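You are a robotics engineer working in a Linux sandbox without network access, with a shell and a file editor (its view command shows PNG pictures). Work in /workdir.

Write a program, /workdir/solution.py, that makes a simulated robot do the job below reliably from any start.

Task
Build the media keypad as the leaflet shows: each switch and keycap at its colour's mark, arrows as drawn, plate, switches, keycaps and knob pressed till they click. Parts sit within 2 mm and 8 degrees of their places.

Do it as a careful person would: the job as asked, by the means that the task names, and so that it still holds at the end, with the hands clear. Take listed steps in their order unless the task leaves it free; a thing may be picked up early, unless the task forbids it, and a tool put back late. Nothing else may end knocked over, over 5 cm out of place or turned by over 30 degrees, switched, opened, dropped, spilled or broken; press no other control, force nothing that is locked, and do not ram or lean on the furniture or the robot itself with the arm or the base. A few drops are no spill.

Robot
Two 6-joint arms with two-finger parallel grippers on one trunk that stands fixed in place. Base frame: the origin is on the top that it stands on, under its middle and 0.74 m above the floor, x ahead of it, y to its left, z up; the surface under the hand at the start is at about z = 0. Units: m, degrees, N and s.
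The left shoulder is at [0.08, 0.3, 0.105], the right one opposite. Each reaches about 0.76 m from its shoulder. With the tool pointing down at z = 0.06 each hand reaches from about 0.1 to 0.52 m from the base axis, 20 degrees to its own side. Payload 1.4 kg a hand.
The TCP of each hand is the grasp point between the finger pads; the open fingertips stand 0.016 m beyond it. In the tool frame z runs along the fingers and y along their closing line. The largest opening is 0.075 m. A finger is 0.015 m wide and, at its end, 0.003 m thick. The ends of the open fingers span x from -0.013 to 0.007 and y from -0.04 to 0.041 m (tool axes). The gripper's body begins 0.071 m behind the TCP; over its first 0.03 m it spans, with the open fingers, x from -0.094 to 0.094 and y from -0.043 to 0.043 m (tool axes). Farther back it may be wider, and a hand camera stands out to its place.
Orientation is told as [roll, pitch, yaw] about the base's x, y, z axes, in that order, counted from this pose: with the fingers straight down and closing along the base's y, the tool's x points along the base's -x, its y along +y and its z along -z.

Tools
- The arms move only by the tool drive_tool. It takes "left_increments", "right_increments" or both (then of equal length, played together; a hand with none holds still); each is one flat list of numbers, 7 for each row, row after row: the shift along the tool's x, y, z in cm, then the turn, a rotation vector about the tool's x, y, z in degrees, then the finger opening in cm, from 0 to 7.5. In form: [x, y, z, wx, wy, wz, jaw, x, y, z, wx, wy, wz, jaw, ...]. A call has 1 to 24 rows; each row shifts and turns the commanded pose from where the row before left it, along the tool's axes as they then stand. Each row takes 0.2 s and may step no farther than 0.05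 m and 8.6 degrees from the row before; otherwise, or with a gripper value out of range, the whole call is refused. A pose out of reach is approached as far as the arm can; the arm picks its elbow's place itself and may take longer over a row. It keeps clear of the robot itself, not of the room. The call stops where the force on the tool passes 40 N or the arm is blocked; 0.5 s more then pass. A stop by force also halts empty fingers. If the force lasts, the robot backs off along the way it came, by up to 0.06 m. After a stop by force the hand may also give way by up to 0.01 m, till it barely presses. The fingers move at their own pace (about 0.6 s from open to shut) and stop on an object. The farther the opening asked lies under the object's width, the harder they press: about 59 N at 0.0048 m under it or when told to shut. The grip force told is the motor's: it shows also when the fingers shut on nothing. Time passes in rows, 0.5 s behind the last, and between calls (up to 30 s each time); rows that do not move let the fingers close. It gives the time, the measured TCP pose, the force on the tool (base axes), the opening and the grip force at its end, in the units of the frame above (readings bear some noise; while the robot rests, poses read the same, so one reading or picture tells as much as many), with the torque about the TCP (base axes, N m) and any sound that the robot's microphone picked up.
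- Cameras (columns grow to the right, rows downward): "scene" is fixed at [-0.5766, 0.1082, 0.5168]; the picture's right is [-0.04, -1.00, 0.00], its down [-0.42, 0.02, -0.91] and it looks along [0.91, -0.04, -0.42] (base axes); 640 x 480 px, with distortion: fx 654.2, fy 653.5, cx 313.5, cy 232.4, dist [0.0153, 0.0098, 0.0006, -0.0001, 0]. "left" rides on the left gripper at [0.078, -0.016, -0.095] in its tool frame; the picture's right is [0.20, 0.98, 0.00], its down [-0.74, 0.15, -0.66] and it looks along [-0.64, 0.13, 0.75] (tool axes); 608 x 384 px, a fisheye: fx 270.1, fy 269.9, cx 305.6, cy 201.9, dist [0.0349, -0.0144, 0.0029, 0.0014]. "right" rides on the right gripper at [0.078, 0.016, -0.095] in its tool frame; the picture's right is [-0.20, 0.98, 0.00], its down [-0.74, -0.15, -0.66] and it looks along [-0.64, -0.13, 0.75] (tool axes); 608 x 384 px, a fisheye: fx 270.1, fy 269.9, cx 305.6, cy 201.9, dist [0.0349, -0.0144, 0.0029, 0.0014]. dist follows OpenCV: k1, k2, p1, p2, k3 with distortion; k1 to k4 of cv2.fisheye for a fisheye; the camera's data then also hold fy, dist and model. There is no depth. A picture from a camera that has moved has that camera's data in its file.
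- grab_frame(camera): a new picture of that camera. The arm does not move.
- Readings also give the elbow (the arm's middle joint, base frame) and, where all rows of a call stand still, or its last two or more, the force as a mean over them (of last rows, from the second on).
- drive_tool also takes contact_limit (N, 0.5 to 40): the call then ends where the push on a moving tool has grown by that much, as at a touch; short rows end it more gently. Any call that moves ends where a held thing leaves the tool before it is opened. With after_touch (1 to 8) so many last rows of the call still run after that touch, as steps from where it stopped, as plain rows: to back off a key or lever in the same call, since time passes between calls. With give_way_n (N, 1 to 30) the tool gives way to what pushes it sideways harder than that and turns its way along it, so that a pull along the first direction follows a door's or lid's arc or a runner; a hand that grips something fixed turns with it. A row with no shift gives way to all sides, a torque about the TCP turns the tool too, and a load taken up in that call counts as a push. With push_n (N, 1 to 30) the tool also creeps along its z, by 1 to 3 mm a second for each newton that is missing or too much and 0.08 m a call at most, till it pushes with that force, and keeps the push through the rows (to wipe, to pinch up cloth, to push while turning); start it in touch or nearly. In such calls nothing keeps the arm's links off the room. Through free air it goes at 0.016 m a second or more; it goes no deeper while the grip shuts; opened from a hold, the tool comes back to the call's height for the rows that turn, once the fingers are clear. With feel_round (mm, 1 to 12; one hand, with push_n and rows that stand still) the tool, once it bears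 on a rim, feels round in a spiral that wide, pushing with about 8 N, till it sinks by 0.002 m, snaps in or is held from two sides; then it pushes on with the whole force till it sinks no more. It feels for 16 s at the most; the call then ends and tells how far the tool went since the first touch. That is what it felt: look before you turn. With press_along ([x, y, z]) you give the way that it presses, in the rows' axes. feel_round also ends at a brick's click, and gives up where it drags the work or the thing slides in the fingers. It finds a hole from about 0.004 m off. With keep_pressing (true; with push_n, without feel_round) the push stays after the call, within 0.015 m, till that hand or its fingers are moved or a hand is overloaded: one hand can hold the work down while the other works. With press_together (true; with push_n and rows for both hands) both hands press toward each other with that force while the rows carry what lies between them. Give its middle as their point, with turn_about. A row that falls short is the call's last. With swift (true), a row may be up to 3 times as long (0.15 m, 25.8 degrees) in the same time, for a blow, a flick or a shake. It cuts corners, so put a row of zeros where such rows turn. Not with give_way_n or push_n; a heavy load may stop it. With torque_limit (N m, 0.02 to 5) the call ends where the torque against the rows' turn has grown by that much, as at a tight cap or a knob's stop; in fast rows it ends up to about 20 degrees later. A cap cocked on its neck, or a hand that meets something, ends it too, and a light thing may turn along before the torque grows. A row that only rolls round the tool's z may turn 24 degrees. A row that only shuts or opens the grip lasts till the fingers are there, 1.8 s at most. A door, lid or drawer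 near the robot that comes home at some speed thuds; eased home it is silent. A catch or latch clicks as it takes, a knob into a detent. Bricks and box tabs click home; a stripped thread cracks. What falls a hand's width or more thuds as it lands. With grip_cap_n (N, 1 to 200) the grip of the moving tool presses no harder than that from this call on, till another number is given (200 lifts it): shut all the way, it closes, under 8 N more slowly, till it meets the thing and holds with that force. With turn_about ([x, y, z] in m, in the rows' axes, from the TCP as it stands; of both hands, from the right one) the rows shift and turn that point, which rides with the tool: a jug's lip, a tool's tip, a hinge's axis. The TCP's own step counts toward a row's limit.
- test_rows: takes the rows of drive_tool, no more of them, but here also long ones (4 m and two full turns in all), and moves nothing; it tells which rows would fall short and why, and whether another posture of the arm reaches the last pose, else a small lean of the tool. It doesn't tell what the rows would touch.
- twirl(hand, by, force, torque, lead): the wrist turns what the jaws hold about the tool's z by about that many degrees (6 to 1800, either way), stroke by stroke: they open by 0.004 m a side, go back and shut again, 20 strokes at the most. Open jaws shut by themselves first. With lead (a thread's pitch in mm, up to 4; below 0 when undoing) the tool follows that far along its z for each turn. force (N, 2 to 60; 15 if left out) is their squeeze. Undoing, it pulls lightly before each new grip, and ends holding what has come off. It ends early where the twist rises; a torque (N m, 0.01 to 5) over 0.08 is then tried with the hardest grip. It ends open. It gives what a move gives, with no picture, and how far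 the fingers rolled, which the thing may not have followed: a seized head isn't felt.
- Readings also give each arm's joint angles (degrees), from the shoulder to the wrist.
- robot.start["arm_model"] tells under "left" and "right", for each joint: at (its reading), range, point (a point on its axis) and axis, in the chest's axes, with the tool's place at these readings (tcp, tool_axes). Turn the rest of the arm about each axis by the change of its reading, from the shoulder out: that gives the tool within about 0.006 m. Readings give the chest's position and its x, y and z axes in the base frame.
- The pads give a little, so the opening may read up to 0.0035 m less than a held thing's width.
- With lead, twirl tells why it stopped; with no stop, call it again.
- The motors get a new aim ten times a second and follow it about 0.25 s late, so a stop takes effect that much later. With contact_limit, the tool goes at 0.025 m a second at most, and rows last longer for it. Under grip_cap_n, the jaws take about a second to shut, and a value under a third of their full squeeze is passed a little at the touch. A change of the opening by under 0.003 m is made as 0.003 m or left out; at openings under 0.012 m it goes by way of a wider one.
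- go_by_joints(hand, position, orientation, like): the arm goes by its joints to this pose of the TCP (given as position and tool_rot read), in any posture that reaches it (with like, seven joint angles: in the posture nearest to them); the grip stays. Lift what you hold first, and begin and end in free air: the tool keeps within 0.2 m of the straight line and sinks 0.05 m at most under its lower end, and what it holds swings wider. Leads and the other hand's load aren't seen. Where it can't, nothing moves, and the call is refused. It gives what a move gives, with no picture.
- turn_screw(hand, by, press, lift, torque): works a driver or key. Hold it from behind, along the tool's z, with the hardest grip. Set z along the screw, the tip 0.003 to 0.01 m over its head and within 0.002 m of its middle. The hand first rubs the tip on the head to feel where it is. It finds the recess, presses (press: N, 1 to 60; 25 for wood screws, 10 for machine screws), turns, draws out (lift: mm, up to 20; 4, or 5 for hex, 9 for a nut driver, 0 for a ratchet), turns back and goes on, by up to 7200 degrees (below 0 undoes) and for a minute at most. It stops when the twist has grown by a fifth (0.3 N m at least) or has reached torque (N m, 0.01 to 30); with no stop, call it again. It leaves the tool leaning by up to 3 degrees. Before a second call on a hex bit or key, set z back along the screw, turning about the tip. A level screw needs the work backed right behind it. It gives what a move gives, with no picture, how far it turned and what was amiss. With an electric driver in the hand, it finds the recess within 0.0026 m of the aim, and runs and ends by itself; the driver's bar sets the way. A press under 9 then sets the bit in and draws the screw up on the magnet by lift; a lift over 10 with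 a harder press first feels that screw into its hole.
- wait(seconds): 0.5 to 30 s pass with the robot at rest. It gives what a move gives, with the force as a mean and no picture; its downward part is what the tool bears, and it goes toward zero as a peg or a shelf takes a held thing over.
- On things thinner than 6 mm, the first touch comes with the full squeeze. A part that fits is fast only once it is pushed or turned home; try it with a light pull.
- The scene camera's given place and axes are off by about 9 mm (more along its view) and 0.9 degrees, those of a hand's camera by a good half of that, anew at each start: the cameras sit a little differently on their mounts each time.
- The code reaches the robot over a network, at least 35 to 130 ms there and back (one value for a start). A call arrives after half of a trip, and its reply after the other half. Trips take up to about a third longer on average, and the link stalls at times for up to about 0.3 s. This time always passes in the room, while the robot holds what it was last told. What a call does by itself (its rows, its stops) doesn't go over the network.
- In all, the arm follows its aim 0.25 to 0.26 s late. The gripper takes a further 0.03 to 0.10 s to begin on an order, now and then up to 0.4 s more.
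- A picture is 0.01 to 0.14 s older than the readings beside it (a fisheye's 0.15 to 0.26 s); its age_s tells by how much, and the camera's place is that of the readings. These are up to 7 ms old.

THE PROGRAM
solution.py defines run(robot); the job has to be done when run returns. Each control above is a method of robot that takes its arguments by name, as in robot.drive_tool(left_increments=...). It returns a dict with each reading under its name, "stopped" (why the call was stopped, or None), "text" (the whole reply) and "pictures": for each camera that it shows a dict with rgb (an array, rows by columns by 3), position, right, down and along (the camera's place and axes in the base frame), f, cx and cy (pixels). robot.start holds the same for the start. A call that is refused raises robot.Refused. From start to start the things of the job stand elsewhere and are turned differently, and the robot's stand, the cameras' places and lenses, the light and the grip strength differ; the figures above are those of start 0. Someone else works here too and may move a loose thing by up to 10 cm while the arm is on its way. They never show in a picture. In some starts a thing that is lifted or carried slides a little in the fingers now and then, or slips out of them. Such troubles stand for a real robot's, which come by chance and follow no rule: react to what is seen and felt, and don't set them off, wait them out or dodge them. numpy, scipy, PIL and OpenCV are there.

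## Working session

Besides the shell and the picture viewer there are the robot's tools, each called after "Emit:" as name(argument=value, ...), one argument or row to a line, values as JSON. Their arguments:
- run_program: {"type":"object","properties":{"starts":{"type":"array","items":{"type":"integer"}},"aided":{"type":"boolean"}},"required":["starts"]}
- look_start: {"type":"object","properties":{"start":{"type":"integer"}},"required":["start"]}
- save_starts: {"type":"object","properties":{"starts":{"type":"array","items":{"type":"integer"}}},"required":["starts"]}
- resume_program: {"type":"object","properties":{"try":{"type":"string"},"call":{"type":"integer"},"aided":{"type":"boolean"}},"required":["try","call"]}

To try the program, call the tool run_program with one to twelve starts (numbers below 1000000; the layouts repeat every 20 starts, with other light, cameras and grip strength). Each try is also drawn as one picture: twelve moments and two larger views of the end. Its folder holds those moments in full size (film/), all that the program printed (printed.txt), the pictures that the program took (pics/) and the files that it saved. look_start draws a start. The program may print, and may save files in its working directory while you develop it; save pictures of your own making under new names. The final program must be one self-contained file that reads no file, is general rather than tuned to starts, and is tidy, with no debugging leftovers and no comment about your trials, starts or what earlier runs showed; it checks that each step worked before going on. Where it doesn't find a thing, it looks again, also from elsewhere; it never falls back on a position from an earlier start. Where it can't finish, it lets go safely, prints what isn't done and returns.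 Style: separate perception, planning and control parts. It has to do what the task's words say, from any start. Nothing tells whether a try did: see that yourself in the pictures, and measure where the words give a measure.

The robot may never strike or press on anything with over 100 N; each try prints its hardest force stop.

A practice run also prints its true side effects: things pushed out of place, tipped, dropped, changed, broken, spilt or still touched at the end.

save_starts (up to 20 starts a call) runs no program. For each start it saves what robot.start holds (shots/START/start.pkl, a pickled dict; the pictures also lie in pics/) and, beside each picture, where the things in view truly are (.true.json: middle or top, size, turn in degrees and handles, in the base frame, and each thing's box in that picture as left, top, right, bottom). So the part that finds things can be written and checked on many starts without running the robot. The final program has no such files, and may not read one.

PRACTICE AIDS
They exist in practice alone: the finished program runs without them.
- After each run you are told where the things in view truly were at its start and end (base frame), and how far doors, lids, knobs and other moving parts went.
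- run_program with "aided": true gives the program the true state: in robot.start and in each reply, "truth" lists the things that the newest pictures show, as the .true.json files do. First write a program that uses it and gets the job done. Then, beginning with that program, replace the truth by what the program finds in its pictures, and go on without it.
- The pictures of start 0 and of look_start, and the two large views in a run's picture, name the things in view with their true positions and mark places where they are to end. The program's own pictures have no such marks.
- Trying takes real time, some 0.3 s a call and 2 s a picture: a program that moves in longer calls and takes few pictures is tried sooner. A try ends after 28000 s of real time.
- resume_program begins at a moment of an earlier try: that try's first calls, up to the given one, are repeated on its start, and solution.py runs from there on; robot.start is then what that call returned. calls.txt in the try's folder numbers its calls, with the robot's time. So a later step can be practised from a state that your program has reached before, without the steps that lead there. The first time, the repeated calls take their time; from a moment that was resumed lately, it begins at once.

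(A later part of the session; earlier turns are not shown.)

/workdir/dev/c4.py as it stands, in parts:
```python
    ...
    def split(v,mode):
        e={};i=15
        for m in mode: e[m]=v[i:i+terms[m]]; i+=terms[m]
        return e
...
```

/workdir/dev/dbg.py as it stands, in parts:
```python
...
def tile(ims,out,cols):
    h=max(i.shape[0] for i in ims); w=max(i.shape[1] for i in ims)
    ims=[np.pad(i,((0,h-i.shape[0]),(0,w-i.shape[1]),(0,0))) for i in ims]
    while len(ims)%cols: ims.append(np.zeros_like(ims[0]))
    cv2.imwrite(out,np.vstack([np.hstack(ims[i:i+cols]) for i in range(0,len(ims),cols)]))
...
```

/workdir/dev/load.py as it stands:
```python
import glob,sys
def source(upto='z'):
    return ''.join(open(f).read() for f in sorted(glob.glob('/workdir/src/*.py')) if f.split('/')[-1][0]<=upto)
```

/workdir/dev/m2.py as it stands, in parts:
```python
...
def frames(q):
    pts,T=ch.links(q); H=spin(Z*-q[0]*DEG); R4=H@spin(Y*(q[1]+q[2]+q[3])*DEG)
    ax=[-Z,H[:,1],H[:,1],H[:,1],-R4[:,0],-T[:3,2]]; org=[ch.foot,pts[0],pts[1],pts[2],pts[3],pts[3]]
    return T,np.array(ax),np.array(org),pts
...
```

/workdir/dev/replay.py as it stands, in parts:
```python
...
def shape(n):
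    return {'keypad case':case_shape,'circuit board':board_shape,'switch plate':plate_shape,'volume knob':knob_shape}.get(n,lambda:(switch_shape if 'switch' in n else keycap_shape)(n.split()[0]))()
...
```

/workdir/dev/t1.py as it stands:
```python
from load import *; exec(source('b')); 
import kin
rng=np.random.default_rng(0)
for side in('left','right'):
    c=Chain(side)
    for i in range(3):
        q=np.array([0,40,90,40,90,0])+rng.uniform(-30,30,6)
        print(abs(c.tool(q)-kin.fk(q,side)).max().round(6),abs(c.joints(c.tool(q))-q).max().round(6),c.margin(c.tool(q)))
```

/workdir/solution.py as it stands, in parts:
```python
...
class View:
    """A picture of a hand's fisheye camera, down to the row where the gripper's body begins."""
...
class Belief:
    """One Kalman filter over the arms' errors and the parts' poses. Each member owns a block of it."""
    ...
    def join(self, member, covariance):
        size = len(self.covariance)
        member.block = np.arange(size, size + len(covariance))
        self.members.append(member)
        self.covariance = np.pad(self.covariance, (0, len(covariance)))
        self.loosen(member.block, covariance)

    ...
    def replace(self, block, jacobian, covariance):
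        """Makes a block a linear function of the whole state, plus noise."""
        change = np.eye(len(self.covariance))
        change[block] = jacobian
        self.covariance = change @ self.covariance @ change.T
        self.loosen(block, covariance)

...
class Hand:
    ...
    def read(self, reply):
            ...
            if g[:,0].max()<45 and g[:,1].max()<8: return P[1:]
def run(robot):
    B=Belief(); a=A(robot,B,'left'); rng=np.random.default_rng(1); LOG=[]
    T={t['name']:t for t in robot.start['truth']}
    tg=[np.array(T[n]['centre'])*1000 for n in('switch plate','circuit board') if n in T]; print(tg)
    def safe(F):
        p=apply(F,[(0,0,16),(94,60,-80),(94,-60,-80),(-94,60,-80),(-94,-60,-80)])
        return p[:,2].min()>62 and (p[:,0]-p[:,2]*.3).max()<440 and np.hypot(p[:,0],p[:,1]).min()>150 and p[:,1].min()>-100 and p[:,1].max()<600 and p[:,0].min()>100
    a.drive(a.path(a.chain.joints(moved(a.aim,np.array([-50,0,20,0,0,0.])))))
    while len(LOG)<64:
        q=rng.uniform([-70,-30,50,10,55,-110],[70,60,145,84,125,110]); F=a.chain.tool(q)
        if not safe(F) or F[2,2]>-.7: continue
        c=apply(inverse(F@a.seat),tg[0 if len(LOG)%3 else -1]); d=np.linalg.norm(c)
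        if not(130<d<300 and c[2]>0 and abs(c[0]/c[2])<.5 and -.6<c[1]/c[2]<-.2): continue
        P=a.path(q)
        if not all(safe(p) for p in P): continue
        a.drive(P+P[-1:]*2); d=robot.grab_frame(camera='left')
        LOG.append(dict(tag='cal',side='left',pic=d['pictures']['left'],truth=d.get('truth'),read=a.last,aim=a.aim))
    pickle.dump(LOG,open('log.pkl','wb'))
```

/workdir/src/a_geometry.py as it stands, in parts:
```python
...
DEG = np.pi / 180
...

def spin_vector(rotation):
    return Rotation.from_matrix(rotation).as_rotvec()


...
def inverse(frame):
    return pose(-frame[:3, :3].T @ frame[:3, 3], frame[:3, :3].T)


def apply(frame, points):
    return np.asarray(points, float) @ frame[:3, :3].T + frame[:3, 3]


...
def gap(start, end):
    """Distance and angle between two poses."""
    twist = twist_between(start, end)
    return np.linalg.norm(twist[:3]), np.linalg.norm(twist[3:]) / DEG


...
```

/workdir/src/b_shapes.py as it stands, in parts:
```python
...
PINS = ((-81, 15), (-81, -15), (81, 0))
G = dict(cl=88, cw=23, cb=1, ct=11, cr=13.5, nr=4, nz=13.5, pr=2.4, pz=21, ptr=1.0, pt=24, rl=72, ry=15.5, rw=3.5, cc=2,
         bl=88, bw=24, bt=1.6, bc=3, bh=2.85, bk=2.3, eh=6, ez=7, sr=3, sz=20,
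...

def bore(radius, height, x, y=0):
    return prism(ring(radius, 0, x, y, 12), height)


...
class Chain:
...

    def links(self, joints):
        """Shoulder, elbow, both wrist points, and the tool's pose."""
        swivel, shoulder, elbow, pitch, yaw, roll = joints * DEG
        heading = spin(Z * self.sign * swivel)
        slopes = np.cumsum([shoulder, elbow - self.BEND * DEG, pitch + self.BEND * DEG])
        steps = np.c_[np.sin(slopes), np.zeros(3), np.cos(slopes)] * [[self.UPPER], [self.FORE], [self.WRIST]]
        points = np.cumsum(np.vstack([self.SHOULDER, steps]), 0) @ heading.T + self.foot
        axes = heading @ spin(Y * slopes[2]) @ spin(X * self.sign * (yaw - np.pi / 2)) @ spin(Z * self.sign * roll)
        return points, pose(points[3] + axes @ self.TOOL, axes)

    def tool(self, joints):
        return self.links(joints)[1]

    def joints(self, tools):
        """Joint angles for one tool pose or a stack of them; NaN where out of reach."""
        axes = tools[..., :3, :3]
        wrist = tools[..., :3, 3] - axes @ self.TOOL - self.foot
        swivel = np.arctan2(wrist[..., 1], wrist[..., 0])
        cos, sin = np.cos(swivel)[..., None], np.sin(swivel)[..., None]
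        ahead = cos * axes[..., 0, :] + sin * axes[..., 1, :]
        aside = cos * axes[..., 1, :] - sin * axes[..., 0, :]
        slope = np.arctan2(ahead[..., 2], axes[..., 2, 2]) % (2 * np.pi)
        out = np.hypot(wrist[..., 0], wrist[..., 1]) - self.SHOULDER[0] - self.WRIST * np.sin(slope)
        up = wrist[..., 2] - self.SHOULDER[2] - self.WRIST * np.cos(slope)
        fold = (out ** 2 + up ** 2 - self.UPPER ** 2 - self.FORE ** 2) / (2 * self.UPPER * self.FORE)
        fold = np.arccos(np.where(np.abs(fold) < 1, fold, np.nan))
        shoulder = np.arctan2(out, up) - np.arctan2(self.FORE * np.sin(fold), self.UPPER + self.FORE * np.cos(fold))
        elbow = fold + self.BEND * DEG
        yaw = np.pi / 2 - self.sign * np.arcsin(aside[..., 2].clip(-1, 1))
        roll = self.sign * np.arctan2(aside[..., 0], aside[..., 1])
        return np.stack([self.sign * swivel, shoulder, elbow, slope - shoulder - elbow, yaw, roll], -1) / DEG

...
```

View /workdir/v/a.png

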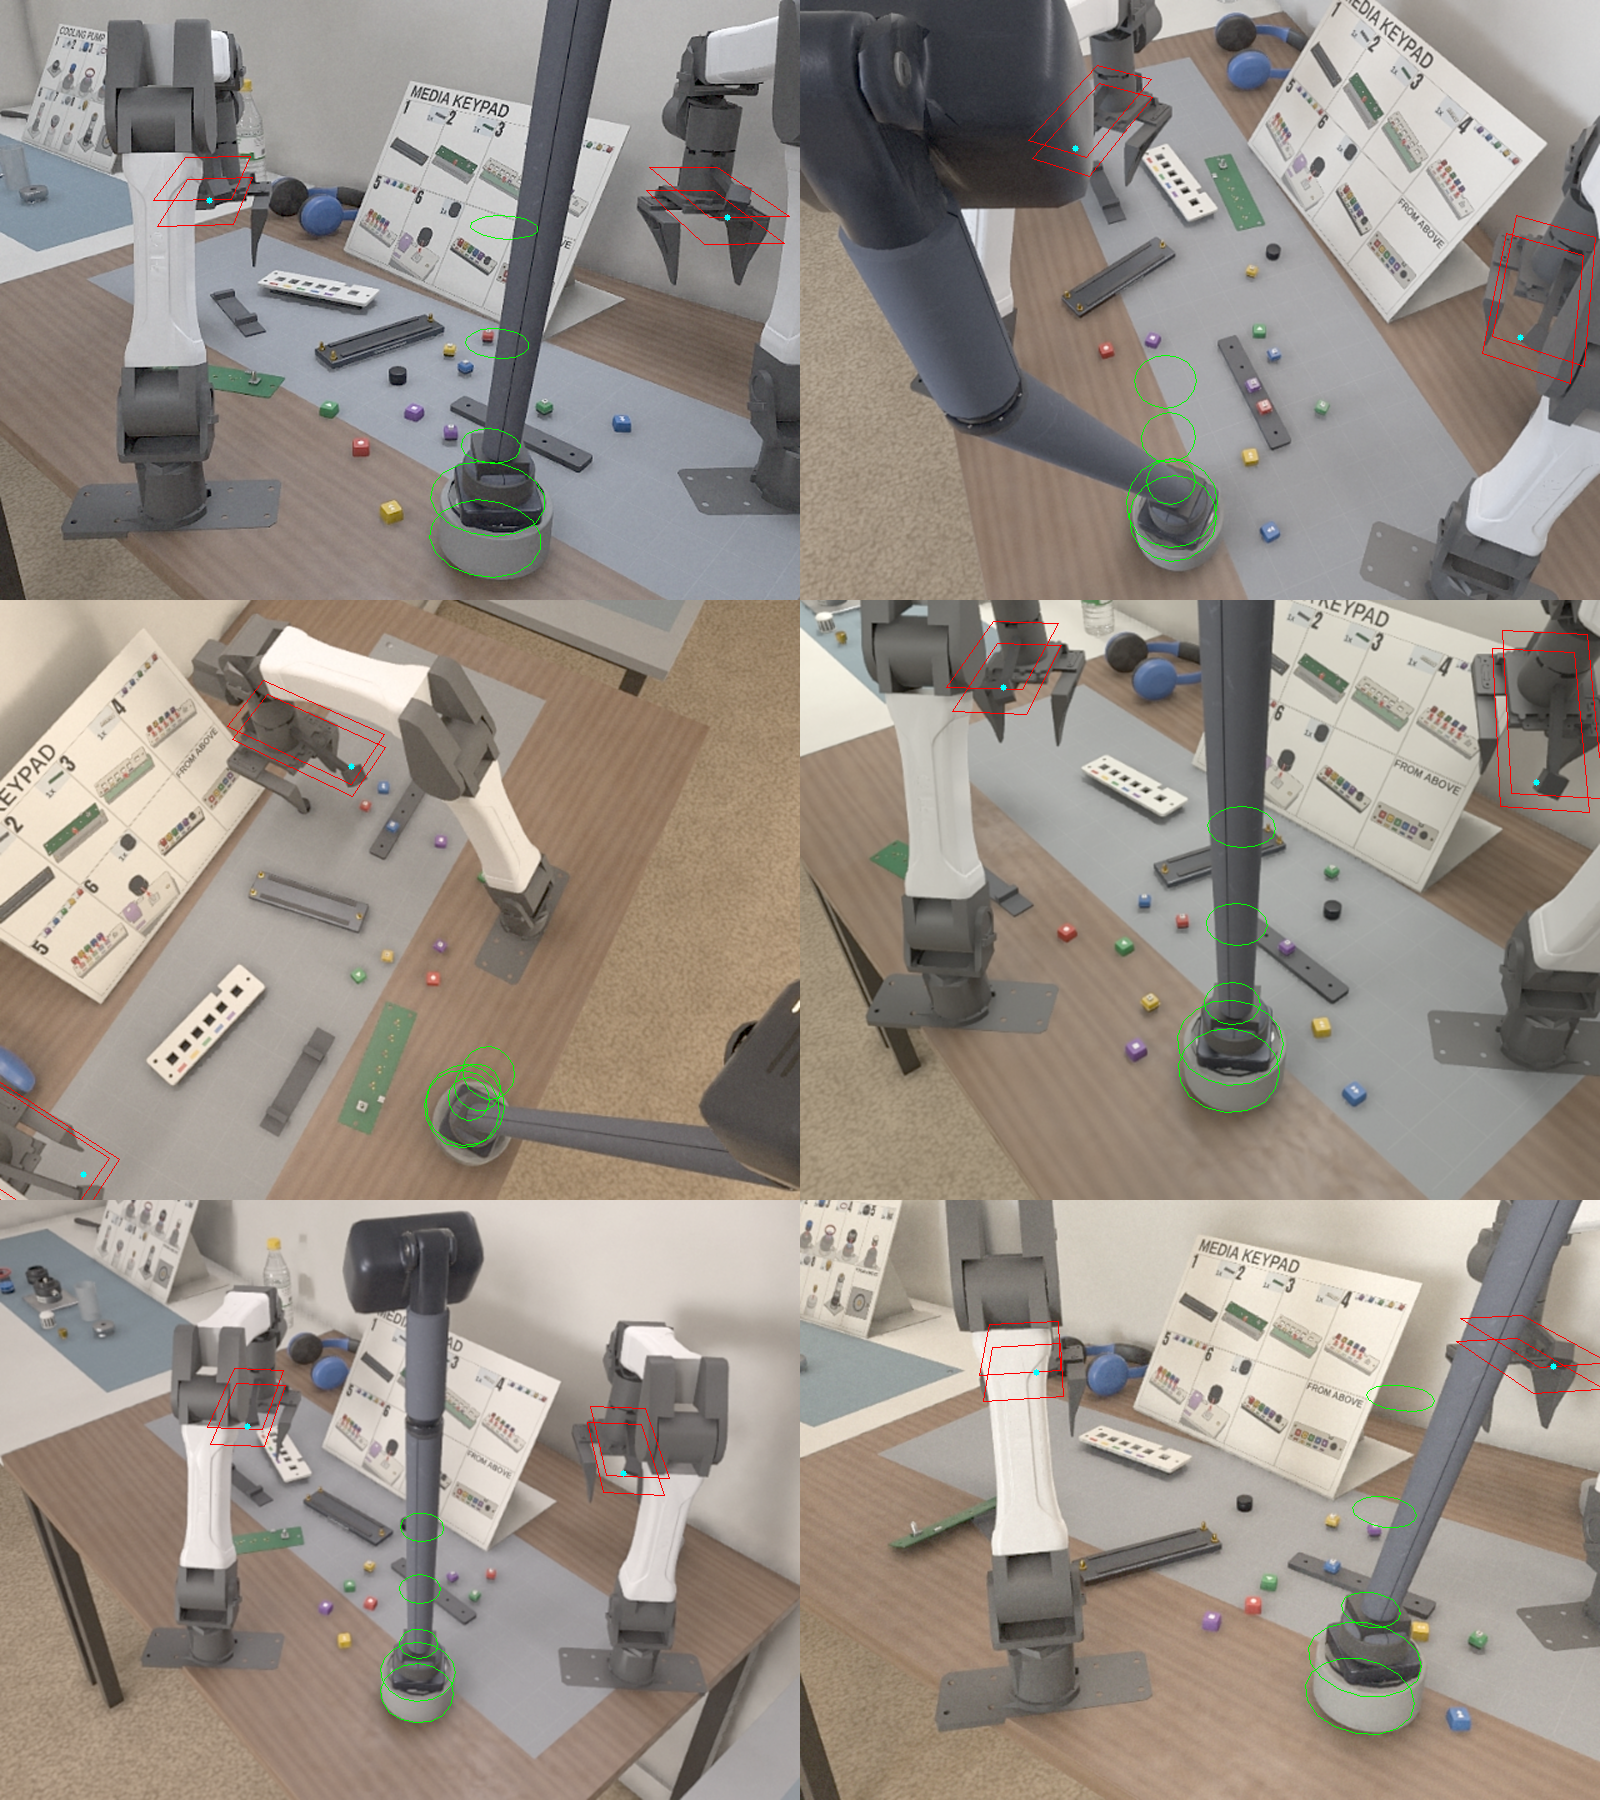

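```bash
cd /workdir/dev; python - <<'E'
import pickle,re
G=pickle.load(open('G.pkl','rb'))
G.update(cl=87.4,cw=22.6,cb=3,ct=12,cr=15.3,nr=3.7,nz=15.4,pr=2.2,pz=21.8,pt=24,ptr=.8,rl=72,ry=15.6,rw=3.5,bl=88,bw=23.95,bt=1.4,bc=3,bh=2.88,bk=2.27,sr=3,sz=19,ez=6.6,eh=6,
 pth=5.1,win0=7.3,win=7.17,mz=.03,pl=89,pw=26,pc=3.5,ph=2.92,mw=6.96,mh=2.95,my=-19,n0=34,n1=46,ny=15,poz=3,kh=14.9,kth=14.4,kt=10.4,kr=10.66)
pickle.dump(G,open('G.pkl','wb'))
s=open('../src/b_shapes.py').read()
a=s.index('G = dict('); b=s.index('def bore')
s=s[:a]+'G = dict('+', '.join(f'{k}={round(v,2)}' for k,v in G.items())+')\n\n\n'+s[b:]
a=s.index('    def links(self'); b=s.index('    def joints(self')
s=s[:a]+'''    def tool(self, joints):
        """The tool's pose for one set of joint angles or a stack of them."""
        swivel, shoulder, elbow, pitch, yaw, roll = np.moveaxis(joints, -1, 0) * DEG
        slopes = (shoulder, shoulder + elbow - self.BEND * DEG, shoulder + elbow + pitch)
        links = tuple(zip((self.UPPER, self.FORE, self.WRIST), slopes))
        out = self.SHOULDER[0] + sum(length * np.sin(slope) for length, slope in links)
        up = self.SHOULDER[2] + sum(length * np.cos(slope) for length, slope in links)
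        wrist = self.foot + np.stack([out * np.cos(swivel), self.sign * out * np.sin(swivel), up], -1)
        axes = (spin_about(2, self.sign * swivel) @ spin_about(1, slopes[2])
                @ spin_about(0, self.sign * (yaw - np.pi / 2)) @ spin_about(2, self.sign * roll))
        tools = np.tile(np.eye(4), (*np.shape(swivel), 1, 1))
        tools[..., :3, :3], tools[..., :3, 3] = axes, wrist + axes @ self.TOOL
        return tools

'''+s[b:]
open('../src/b_shapes.py','w').write(s)
s=open('../src/a_geometry.py').read()
s=s.replace('''def spin_vector(''','''def spin_about(axis, angles):
    """Rotation matrices about the axis of that number, for one angle (rad) or a stack of them."""
    cross = np.cross(np.eye(3), np.eye(3)[axis])
    angles = np.asarray(angles)[..., None, None]
    return np.eye(3) + np.sin(angles) * cross + (1 - np.cos(angles)) * cross @ cross


def spin_vector(''')
s=s.replace('''    return np.asarray(points, float) @ frame[:3, :3].T + frame[:3, 3]''','''    """Points in the parent of one frame, or of each of a stack of frames."""
    if frame.ndim == 2:
        return np.asarray(points, float) @ frame[:3, :3].T + frame[:3, 3]
    return points @ frame[:, :3, :3].transpose(0, 2, 1) + frame[:, None, :3, 3]''')
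open('../src/a_geometry.py','w').write(s)
E
python t1.py | head -4
cat > ../src/h_control.py <<'E'
# ======================================================================================
# Control
# ======================================================================================


class Arm(Hand):
    """Moves one arm. Goals are true poses; the aim is the pose that the motors were last told."""

    def __init__(self, robot, belief, side):
        super().__init__(belief, side, robot.start)
        self.robot = robot
        self.aim = self.reading.copy()
        self.jaws = 75.0
        self.reply = robot.start
        self.heard = []

    @property
    def joints(self):
        return self.chain.joints(self.reading)

    def _take(self, reply):
        self.reply = reply
        self.read(reply)
        note_reply(self, reply)
        self.heard += [line for line in reply["text"].lower().splitlines() if "click" in line]

    def drive(self, aims, **options):
        """One row for each aim. Tells whether all rows ran."""
        rows = []
        for aim in aims:
            step, self.aim = inverse(self.aim) @ aim, aim
            rows.append([*step[:3, 3] / 10, *spin_vector(step[:3, :3]) / DEG, self.jaws / 10])
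        for first in range(0, len(rows), 24):
            increments = {self.side + "_increments": np.ravel(rows[first:first + 24]).tolist()}
            self._take(self.robot.drive_tool(**increments, **options))
            if self.reply["stopped"] or "out of reach" in self.reply["text"]:
                self.aim = self.reading.copy()
                return False
        return True

    def sweep(self, waypoints, step=40.0):
        """Aims for rows that lead through these joint readings."""
        aims, start = [], self.chain.joints(self.aim)
        for end in waypoints:
            tools = self.chain.tool(np.linspace(start, end, 21))
            distance, angle = np.max([gap(*pair) for pair in zip(tools, tools[1:])], axis=0) * 20
            count = int(max(distance / step, angle / 7.5)) + 1
            aims += list(self.chain.tool(np.linspace(start, end, count + 1)[1:]))
            start = end
        return aims

    def set_jaws(self, opening, **options):
        self.jaws = float(np.clip(opening, 0, 75))
        self.drive([self.aim], **options)

    def picture(self):
        reply = self.robot.grab_frame(camera=self.side)
        note_picture(self, reply)
        return View(reply["pictures"][self.side])


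E
cat > hooks.py <<'E'
import pickle as _pk, time as _time
np.set_printoptions(suppress=True,linewidth=200,precision=2)
TRUTH={}
class Recorder:
    def __init__(s,robot):
        s.robot=robot; s.start=robot.start; s.Refused=robot.Refused; s.log=[('start',{},s.strip(robot.start))]; s.now=0
        TRUTH.update({t['name']:t for t in robot.start.get('truth') or []})
    def strip(s,d):
        d=dict(d)
        if d.get('pictures'): d['pictures']={c:{**p,'rgb':cv2.imencode('.png',p['rgb'])[1]} for c,p in d['pictures'].items()}
        return d
    def __getattr__(s,name):
        def call(**kw):
            d=getattr(s.robot,name)(**kw); s.log.append((name,kw,s.strip(d))); s.now=d.get('time',s.now); return d
        return call
    def save(s):
        if not getattr(s.robot,'offline',False): _pk.dump(s.log,open('rec.pkl','wb'))
REC=[None]
def note(*a):
    r=REC[0]; print('[%d %.0f]'%(len(r.log)-1,r.now) if r else '',*[round(float(x),2) if isinstance(x,(float,np.floating)) else x for x in a])
def note_reply(arm,d):
    extra=[l for l in d['text'].split('\n') if l.strip() and not l.startswith(('time','left_','right_','chest','left joints','right joints','truth','No picture'))]
    if extra or d['stopped']: note('TEXT',d['stopped'],' | '.join(extra)[:330])
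def note_picture(arm,d):
    TRUTH.update({t['name']:t for t in d.get('truth') or []})
def run(robot):
    import traceback
    REC[0]=r=Recorder(robot); t0=_time.process_time()
    try: main(r)
    except Exception:
        if getattr(robot,'offline',False): raise
        print(traceback.format_exc())
    finally: r.save(); print('cpu',round(_time.process_time()-t0))
E
cat > e7.py <<'E'
def main(robot):
    B=Belief(); arms=[Arm(robot,B,s) for s in('left','right')]
    for a in arms:
        for q in [(-15,0,95,84,90,0),(-60,0,95,84,90,0),(-35,12,70,73,90,0),(5,12,70,73,90,0),(40,12,70,73,90,0),(25,0,95,84,90,0),(55,0,95,84,90,0),(55,0,95,84,90,-70)]:
            a.drive(a.sweep([np.array(q,float)])); a.drive([a.aim]); a.picture()
        a.drive(a.sweep([np.array((-20,-10,110,78,90,0.))]))
E
cat > build.py <<'E'
import sys
from load import *
s=source().replace('def run(robot)','def main(robot)')+open('/workdir/dev/hooks.py').read()
if len(sys.argv)>1: s+=open(sys.argv[1]).read()
open('/workdir/solution.py','w').write(s)
E
python build.py e7.py
```

```text
0.0 0.0 36.68841143617172
0.0 0.0 21.895654572733903
0.0 0.0 66.2092646590068
0.0 0.0 35.92918026872779
```

Emit:
run_program(
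  starts=[21,23,25,28,33,34],
  aided=true,
)

```text
start 21: the program ran to its end; ended at 43 s after 50 calls; force stops 0; side effects: none; picture: runs/009_start21/film.png
truly, at the start (base frame, m): keypad case middle [0.322, 0.419, 0.012], turned 95.0 degrees; circuit board middle [0.405, 0.045, 0.01], turned -134.0 degrees; switch plate middle [0.542, 0.308, 0.016], turned -129.0 degrees; red key switch middle [0.217, -0.132, 0.009], turned -70.0 degrees; yellow key switch middle [0.268, 0.081, 0.009], turned 179.0 degrees; green key switch middle [0.258, -0.146, 0.009], turned -144.0 degrees; blue key switch middle [0.312, -0.063, 0.009], turned 32.0 degrees; purple key switch middle [0.197, -0.015, 0.014], turned -135.0 degrees; red keycap middle [0.305, 0.057, 0.006], turned 98.0 degrees; yellow keycap middle [0.184, -0.086, 0.006], turned -142.0 degrees; green keycap middle [0.172, 0.092, 0.006], turned -32.0 degrees; blue keycap middle [0.106, -0.09, 0.006], turned 109.0 degrees; purple keycap middle [0.092, 0.002, 0.006], turned 83.0 degrees; volume knob middle [0.291, 0.117, 0.008], turned -123.0 degrees; board rest middle [0.452, 0.339, 0.007], turned -135.0 degrees; computer mouse middle [0.307, -0.386, 0.019], turned -120.0 degrees
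truly, at the end (base frame, m): keypad case middle [0.322, 0.419, 0.012], turned 95.0 degrees; circuit board middle [0.405, 0.045, 0.01], turned -134.0 degrees; switch plate middle [0.542, 0.308, 0.016], turned -129.0 degrees; red key switch middle [0.217, -0.132, 0.009], turned -70.0 degrees; yellow key switch middle [0.268, 0.081, 0.009], turned 179.0 degrees; green key switch middle [0.258, -0.146, 0.009], turned -144.0 degrees; blue key switch middle [0.312, -0.063, 0.009], turned 32.0 degrees; purple key switch middle [0.197, -0.015, 0.014], turned -135.0 degrees; red keycap middle [0.305, 0.057, 0.006], turned 98.0 degrees; yellow keycap middle [0.184, -0.086, 0.006], turned -142.0 degrees; green keycap middle [0.172, 0.092, 0.006], turned -32.0 degrees; blue keycap middle [0.106, -0.09, 0.006], turned 109.0 degrees; purple keycap middle [0.092, 0.002, 0.006], turned 83.0 degrees; volume knob middle [0.291, 0.117, 0.008], turned -123.0 degrees; computer mouse middle [0.307, -0.386, 0.019], turned -120.0 degrees; board rest middle [0.452, 0.339, 0.007], turned -135.0 degrees
nt on something, up to 16 N | stops so far: 1 | stopped in row 4 (right hand): the arm was blocked; the commanded pose is now the measured one
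[30 31] TEXT None stops so far: 1
[32 32] TEXT stopped in row 4 (right hand): the arm was blocked (forearm on something outside); the commanded pose is now the measured one the right forearm leant on something, up to 45 N | hardest press of base, trunk or arm so far: 41 N | stops so far: 2 | stopped in row 4 (right hand): the arm was blocked (forearm on something outside); the commanded pose is now the measured one
[33 33] TEXT None hardest press of base, trunk or arm so far: 41 N | stops so far: 2
[35 34] TEXT None right hand out of reach, approached as far as the arm can: row 1 (row 1: joint 4 at its end (1 is at the shoulder); short by 0.029 m and 6.0 degrees) | hardest press of base, trunk or arm so far: 41 N | stops so far: 2
[36 35] TEXT None hardest press of base, trunk or arm so far: 41 N | stops so far: 2
[38 36] TEXT None right hand out of reach, approached as far as the arm can: row 1 (row 1: joint 4 at its end (1 is at the shoulder); short by 0.025 m and 6.0 degrees) | hardest press of base, trunk or arm so far: 41 N | stops so far: 2
[39 37] TEXT None hardest press of base, trunk or arm so far: 41 N | stops so far: 2
[41 38] TEXT None right hand out of reach, approached as far as the arm can: row 1 (row 1: joint 4 at its end (1 is at the shoulder); short by 0.027 m and 7.0 degrees) | hardest press of base, trunk or arm so far: 41 N | stops so far: 2
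[42 38] TEXT None hardest press of base, trunk or arm so far: 41 N | stops so far: 2
[44 39] TEXT None right hand out of reach, approached as far as the arm can: row 1 (row 1: joint 4 at its end (1 is at the shoulder); short by 0.027 m and 7.0 degrees) | hardest press of base, trunk or arm so far: 41 N | stops so far: 2
[45 40] TEXT None hardest press of base, trunk or arm so far: 41 N | stops so far: 2
[47 41] TEXT None right hand out of reach, approached as far as the arm can: row 1 (row 1: joint 4 at its end (1 is at the shoulder); short by 0.012 m and 7.0 degrees) | hardest press of base, trunk or arm so far: 41 N | stops so far: 2
[48 42] TEXT None hardest press of base, trunk or arm so far: 41 N | stops so far: 2
[50 43] TEXT None right hand out of reach, approached as far as the arm can: row 1 (row 1: joint 4 at its end (1 is at the shoulder); short by 0.021 m and 4.0 degrees) | hardest press of base, trunk or arm so far: 41 N | stops so far: 2
cpu 0

start 23: the program ran to its end; ended at 40 s after 50 calls; force stops 0; side effects: none; picture: runs/009_start23/film.png
truly, at the start (base frame, m): keypad case middle [0.298, 0.229, 0.012], turned -25.0 degrees; circuit board middle [0.537, 0.144, 0.01], turned 40.0 degrees; switch plate middle [0.507, 0.231, 0.016], turned -129.0 degrees; red key switch middle [0.173, -0.039, 0.014], turned -135.0 degrees; yellow key switch middle [0.38, 0.054, 0.009], turned 91.0 degrees; green key switch middle [0.205, -0.105, 0.009], turned 176.0 degrees; blue key switch middle [0.256, -0.023, 0.009], turned 44.0 degrees; purple key switch middle [0.197, -0.015, 0.014], turned -135.0 degrees; red keycap middle [0.176, 0.186, 0.006], turned -136.0 degrees; yellow keycap middle [0.108, -0.045, 0.006], turned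 -146.0 degrees; green keycap middle [0.287, 0.008, 0.006], turned 21.0 degrees; blue keycap middle [0.032, -0.097, 0.006], turned 142.0 degrees; volume knob middle [0.429, 0.039, 0.008], turned 17.0 degrees; board rest middle [0.452, 0.339, 0.007], turned -135.0 degrees; computer mouse middle [0.307, -0.386, 0.019], turned -120.0 degrees; plate rest middle [0.507, 0.231, 0.007], turned -129.0 degrees
truly, at the end (base frame, m): keypad case middle [0.298, 0.229, 0.012], turned -25.0 degrees; circuit board middle [0.537, 0.144, 0.01], turned 40.0 degrees; switch plate middle [0.507, 0.231, 0.016], turned -129.0 degrees; red key switch middle [0.173, -0.039, 0.014], turned -135.0 degrees; yellow key switch middle [0.38, 0.054, 0.009], turned 91.0 degrees; green key switch middle [0.205, -0.105, 0.009], turned 176.0 degrees; blue key switch middle [0.256, -0.023, 0.009], turned 44.0 degrees; purple key switch middle [0.197, -0.015, 0.014], turned -135.0 degrees; red keycap middle [0.176, 0.186, 0.006], turned -136.0 degrees; yellow keycap middle [0.108, -0.045, 0.006], turned -146.0 degrees; green keycap middle [0.287, 0.008, 0.006], turned 21.0 degrees; blue keycap middle [0.032, -0.097, 0.006], turned 142.0 degrees; purple keycap middle [0.215, 0.136, 0.006], turned -179.0 degrees; volume knob middle [0.429, 0.039, 0.008], turned 17.0 degrees; computer mouse middle [0.307, -0.386, 0.019], turned -120.0 degrees; board rest middle [0.452, 0.339, 0.007], turned -135.0 degrees
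[29 29] TEXT stopped in row 3 (right hand): the arm was blocked; the commanded pose is now the measured one the right forearm leant on something, up to 27 N | stops so far: 1 | stopped in row 3 (right hand): the arm was blocked; the commanded pose is now the measured one
[30 30] TEXT None stops so far: 1
[32 31] TEXT stopped in row 3 (right hand): the arm was blocked (forearm on something outside); the commanded pose is now the measured one the right forearm leant on something, up to 36 N | hardest press of base, trunk or arm so far: 36 N | stops so far: 2 | stopped in row 3 (right hand): the arm was blocked (forearm on something outside); the commanded pose is now the measured one
[33 32] TEXT None hardest press of base, trunk or arm so far: 36 N | stops so far: 2
[35 32] TEXT None right hand out of reach, approached as far as the arm can: row 1 (row 1: joint 4 at its end (1 is at the shoulder); short by 0.028 m and 6.0 degrees) | hardest press of base, trunk or arm so far: 36 N | stops so far: 2
[36 33] TEXT None hardest press of base, trunk or arm so far: 36 N | stops so far: 2
[38 34] TEXT None right hand out of reach, approached as far as the arm can: row 1 (row 1: joint 4 at its end (1 is at the shoulder); short by 0.027 m and 6.0 degrees) | hardest press of base, trunk or arm so far: 36 N | stops so far: 2
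[39 35] TEXT None hardest press of base, trunk or arm so far: 36 N | stops so far: 2
[41 36] TEXT None right hand out of reach, approached as far as the arm can: row 1 (row 1: joint 4 at its end (1 is at the shoulder); short by 0.025 m and 7.0 degrees) | hardest press of base, trunk or arm so far: 36 N | stops so far: 2
[42 36] TEXT None hardest press of base, trunk or arm so far: 36 N | stops so far: 2
[44 37] TEXT None right hand out of reach, approached as far as the arm can: row 1 (row 1: joint 4 at its end (1 is at the shoulder); short by 0.028 m and 7.0 degrees) | hardest press of base, trunk or arm so far: 36 N | stops so far: 2
[45 38] TEXT None hardest press of base, trunk or arm so far: 36 N | stops so far: 2
[47 39] TEXT None right hand out of reach, approached as far as the arm can: row 1 (row 1: joint 4 at its end (1 is at the shoulder); short by 0.012 m and 7.0 degrees) | hardest press of base, trunk or arm so far: 36 N | stops so far: 2
[48 39] TEXT None hardest press of base, trunk or arm so far: 36 N | stops so far: 2
[50 40] TEXT None hardest press of base, trunk or arm so far: 36 N | stops so far: 2
cpu 0

start 25: the program ran to its end; ended at 51 s after 50 calls; force stops 0; side effects: none; picture: runs/009_start25/film.png
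truly, at the start (base frame, m): keypad case middle [0.352, -0.171, 0.012], turned -170.0 degrees; circuit board middle [0.144, -0.01, 0.01], turned 97.0 degrees; switch plate middle [0.378, 0.053, 0.016], turned -102.0 degrees; red key switch middle [0.356, -0.352, 0.009], turned 93.0 degrees; yellow key switch middle [0.208, -0.151, 0.009], turned -159.0 degrees; green key switch middle [0.14, -0.328, 0.009], turned 170.0 degrees; blue key switch middle [0.3, -0.337, 0.014], turned -90.0 degrees; purple key switch middle [0.148, -0.201, 0.009], turned 84.0 degrees; red keycap middle [0.134, -0.153, 0.006], turned -154.0 degrees; yellow keycap middle [0.158, -0.437, 0.006], turned -117.0 degrees; green keycap middle [0.23, -0.107, 0.006], turned 158.0 degrees; blue keycap middle [0.348, -0.396, 0.006], turned -64.0 degrees; purple keycap middle [0.224, -0.354, 0.006], turned 112.0 degrees; volume knob middle [0.442, -0.306, 0.008], turned 175.0 degrees; switch holder middle [0.3, -0.371, 0.004], turned -90.0 degrees; headphones middle [0.63, 0.284, 0.037], turned -102.0 degrees
truly, at the end (base frame, m): keypad case middle [0.352, -0.171, 0.012], turned -170.0 degrees; circuit board middle [0.144, -0.01, 0.01], turned 97.0 degrees; switch plate middle [0.378, 0.053, 0.016], turned -102.0 degrees; red key switch middle [0.356, -0.352, 0.009], turned 93.0 degrees; yellow key switch middle [0.208, -0.151, 0.009], turned -159.0 degrees; green key switch middle [0.14, -0.328, 0.009], turned 170.0 degrees; blue key switch middle [0.3, -0.337, 0.014], turned -90.0 degrees; purple key switch middle [0.148, -0.201, 0.009], turned 84.0 degrees; red keycap middle [0.134, -0.153, 0.006], turned -154.0 degrees; yellow keycap middle [0.158, -0.437, 0.006], turned -117.0 degrees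; green keycap middle [0.23, -0.107, 0.006], turned 158.0 degrees; blue keycap middle [0.348, -0.396, 0.006], turned -64.0 degrees; purple keycap middle [0.224, -0.354, 0.006], turned 112.0 degrees; volume knob middle [0.442, -0.306, 0.008], turned 175.0 degrees; switch holder middle [0.3, -0.371, 0.004], turned -90.0 degrees; board rest middle [0.23, 0.059, 0.007], turned -90.0 degrees
cpu 0

start 28: the program ran to its end; ended at 54 s after 50 calls; force stops 0; side effects: none; picture: runs/009_start28/film.png
truly, at the start (base frame, m): keypad case middle [0.338, -0.114, 0.012], turned 15.0 degrees; circuit board middle [0.171, 0.061, 0.016], turned 6.0 degrees; switch plate middle [0.366, 0.095, 0.016], turned -83.0 degrees; red key switch middle [0.379, -0.416, 0.014], turned -101.0 degrees; yellow key switch middle [0.302, -0.303, 0.009], turned -97.0 degrees; green key switch middle [0.44, -0.447, 0.009], turned 127.0 degrees; blue key switch middle [0.391, -0.349, 0.014], turned -101.0 degrees; purple key switch middle [0.385, -0.383, 0.014], turned -101.0 degrees; red keycap middle [0.151, -0.228, 0.006], turned 71.0 degrees; yellow keycap middle [0.239, -0.286, 0.006], turned 25.0 degrees; green keycap middle [0.238, -0.193, 0.006], turned 132.0 degrees; blue keycap middle [0.363, -0.537, 0.006], turned 83.0 degrees; purple keycap middle [0.246, -0.416, 0.006], turned -28.0 degrees; volume knob middle [0.398, -0.199, 0.008], turned 101.0 degrees; switch holder middle [0.385, -0.383, 0.004], turned -101.0 degrees; headphones middle [0.63, 0.284, 0.037], turned -102.0 degrees
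truly, at the end (base frame, m): keypad case middle [0.338, -0.114, 0.012], turned 15.0 degrees; circuit board middle [0.171, 0.061, 0.016], turned 6.0 degrees; switch plate middle [0.366, 0.095, 0.016], turned -83.0 degrees; red key switch middle [0.379, -0.416, 0.014], turned -101.0 degrees; yellow key switch middle [0.302, -0.303, 0.009], turned -97.0 degrees; green key switch middle [0.44, -0.447, 0.009], turned 127.0 degrees; blue key switch middle [0.391, -0.349, 0.014], turned -101.0 degrees; purple key switch middle [0.385, -0.383, 0.014], turned -101.0 degrees; red keycap middle [0.151, -0.228, 0.006], turned 71.0 degrees; yellow keycap middle [0.239, -0.286, 0.006], turned 25.0 degrees; green keycap middle [0.238, -0.193, 0.006], turned 132.0 degrees; blue keycap middle [0.363, -0.537, 0.006], turned 83.0 degrees; purple keycap middle [0.246, -0.416, 0.006], turned -28.0 degrees; volume knob middle [0.398, -0.199, 0.008], turned 101.0 degrees; switch holder middle [0.385, -0.383, 0.004], turned -101.0 degrees; board rest middle [0.258, 0.142, 0.007], turned -77.0 degrees
cpu 0

start 33: the program ran to its end; ended at 42 s after 50 calls; force stops 0; side effects: none; picture: runs/009_start33/film.png
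truly, at the start (base frame, m): keypad case middle [0.361, 0.101, 0.012], turned 105.0 degrees; circuit board middle [0.307, 0.351, 0.02], turned -18.0 degrees; switch plate middle [0.53, 0.216, 0.016], turned -111.0 degrees; red key switch middle [0.219, -0.082, 0.009], turned 66.0 degrees; yellow key switch middle [0.227, 0.096, 0.009], turned -82.0 degrees; green key switch middle [0.125, -0.063, 0.008], turned -7.0 degrees; blue key switch middle [0.27, -0.104, 0.009], turned 48.0 degrees; purple key switch middle [0.205, -0.002, 0.014], turned -136.0 degrees; red keycap middle [0.213, 0.165, 0.006], turned -36.0 degrees; yellow keycap middle [0.1, -0.077, 0.006], turned -132.0 degrees; green keycap middle [0.158, 0.099, 0.006], turned 179.0 degrees; blue keycap middle [0.097, 0.003, 0.006], turned -88.0 degrees; volume knob middle [0.328, -0.045, 0.008], turned 166.0 degrees; board rest middle [0.37, 0.358, 0.007], turned -127.0 degrees; plate rest middle [0.53, 0.216, 0.007], turned -111.0 degrees; computer mouse middle [0.307, -0.386, 0.019], turned -120.0 degrees
truly, at the end (base frame, m): keypad case middle [0.361, 0.101, 0.012], turned 105.0 degrees; circuit board middle [0.307, 0.351, 0.02], turned -18.0 degrees; switch plate middle [0.53, 0.216, 0.016], turned -111.0 degrees; red key switch middle [0.219, -0.082, 0.009], turned 66.0 degrees; yellow key switch middle [0.227, 0.096, 0.009], turned -82.0 degrees; green key switch middle [0.125, -0.063, 0.008], turned -7.0 degrees; blue key switch middle [0.27, -0.104, 0.009], turned 48.0 degrees; purple key switch middle [0.205, -0.002, 0.014], turned -136.0 degrees; red keycap middle [0.213, 0.165, 0.006], turned -36.0 degrees; yellow keycap middle [0.1, -0.077, 0.006], turned -132.0 degrees; green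 keycap middle [0.158, 0.099, 0.006], turned 179.0 degrees; blue keycap middle [0.097, 0.003, 0.006], turned -88.0 degrees; purple keycap middle [0.084, 0.145, 0.006], turned -122.0 degrees; volume knob middle [0.328, -0.045, 0.008], turned 166.0 degrees; computer mouse middle [0.307, -0.386, 0.019], turned -120.0 degrees; board rest middle [0.37, 0.358, 0.007], turned -127.0 degrees
[29 30] TEXT stopped in row 4 (right hand): the arm was blocked; the commanded pose is now the measured one the right forearm leant on something, up to 14 N | stops so far: 1 | stopped in row 4 (right hand): the arm was blocked; the commanded pose is now the measured one
[30 30] TEXT None stops so far: 1
[32 32] TEXT stopped in row 3 (right hand): the arm was blocked (forearm on something outside); the commanded pose is now the measured one the right forearm leant on something, up to 42 N | hardest press of base, trunk or arm so far: 38 N | stops so far: 2 | stopped in row 3 (right hand): the arm was blocked (forearm on something outside); the commanded pose is now the measured one
[33 32] TEXT None hardest press of base, trunk or arm so far: 38 N | stops so far: 2
[35 33] TEXT None right hand out of reach, approached as far as the arm can: row 1 (row 1: joint 4 at its end (1 is at the shoulder); short by 0.029 m and 6.0 degrees) | hardest press of base, trunk or arm so far: 38 N | stops so far: 2
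[36 34] TEXT None hardest press of base, trunk or arm so far: 38 N | stops so far: 2
[38 35] TEXT None right hand out of reach, approached as far as the arm can: row 1 (row 1: joint 4 at its end (1 is at the shoulder); short by 0.024 m and 6.0 degrees) | hardest press of base, trunk or arm so far: 38 N | stops so far: 2
[39 36] TEXT None hardest press of base, trunk or arm so far: 38 N | stops so far: 2
[41 36] TEXT None right hand out of reach, approached as far as the arm can: row 1 (row 1: joint 4 at its end (1 is at the shoulder); short by 0.027 m and 7.0 degrees) | hardest press of base, trunk or arm so far: 38 N | stops so far: 2
[42 37] TEXT None hardest press of base, trunk or arm so far: 38 N | stops so far: 2
[44 38] TEXT None right hand out of reach, approached as far as the arm can: row 1 (row 1: joint 4 at its end (1 is at the shoulder); short by 0.028 m and 7.0 degrees) | hardest press of base, trunk or arm so far: 38 N | stops so far: 2
[45 39] TEXT None hardest press of base, trunk or arm so far: 38 N | stops so far: 2
[47 40] TEXT None right hand out of reach, approached as far as the arm can: row 1 (row 1: joint 4 at its end (1 is at the shoulder); short by 0.012 m and 7.0 degrees) | hardest press of base, trunk or arm so far: 38 N | stops so far: 2
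[48 40] TEXT None hardest press of base, trunk or arm so far: 38 N | stops so far: 2
[50 42] TEXT None hardest press of base, trunk or arm so far: 38 N | stops so far: 2
cpu 0

start 34: the program ran to its end; ended at 51 s after 50 calls; force stops 0; side effects: none; picture: runs/009_start34/film.png
truly, at the start (base frame, m): keypad case middle [0.254, 0.052, 0.012], turned -174.0 degrees; circuit board middle [0.251, 0.199, 0.02], turned 88.0 degrees; switch plate middle [0.308, 0.268, 0.016], turned -79.0 degrees; red key switch middle [0.356, -0.239, 0.014], turned -98.0 degrees; yellow key switch middle [0.371, -0.138, 0.014], turned -98.0 degrees; green key switch middle [0.179, -0.302, 0.009], turned 79.0 degrees; blue key switch middle [0.182, -0.032, 0.009], turned 18.0 degrees; purple key switch middle [0.361, -0.205, 0.014], turned -98.0 degrees; red keycap middle [0.249, -0.129, 0.006], turned -17.0 degrees; yellow keycap middle [0.163, -0.184, 0.006], turned -105.0 degrees; green keycap middle [0.305, -0.157, 0.006], turned 15.0 degrees; blue keycap middle [0.365, -0.357, 0.006], turned 163.0 degrees; purple keycap middle [0.244, -0.196, 0.006], turned -128.0 degrees; volume knob middle [0.247, -0.028, 0.008], turned 63.0 degrees; plate rest middle [0.308, 0.268, 0.007], turned -79.0 degrees; switch holder middle [0.361, -0.205, 0.004], turned -98.0 degrees
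truly, at the end (base frame, m): keypad case middle [0.254, 0.052, 0.012], turned -174.0 degrees; circuit board middle [0.251, 0.199, 0.02], turned 88.0 degrees; switch plate middle [0.308, 0.268, 0.016], turned -79.0 degrees; red key switch middle [0.356, -0.239, 0.014], turned -98.0 degrees; yellow key switch middle [0.371, -0.138, 0.014], turned -98.0 degrees; green key switch middle [0.179, -0.302, 0.009], turned 79.0 degrees; blue key switch middle [0.182, -0.032, 0.009], turned 18.0 degrees; purple key switch middle [0.361, -0.205, 0.014], turned -98.0 degrees; red keycap middle [0.249, -0.129, 0.006], turned -17.0 degrees; yellow keycap middle [0.163, -0.184, 0.006], turned -105.0 degrees; green keycap middle [0.305, -0.157, 0.006], turned 15.0 degrees; blue keycap middle [0.365, -0.357, 0.006], turned 163.0 degrees; purple keycap middle [0.244, -0.196, 0.006], turned -128.0 degrees; volume knob middle [0.247, -0.028, 0.008], turned 63.0 degrees; board rest middle [0.219, 0.251, 0.007], turned -79.0 degrees; plate rest middle [0.308, 0.268, 0.007], turned -79.0 degrees
cpu 0
```

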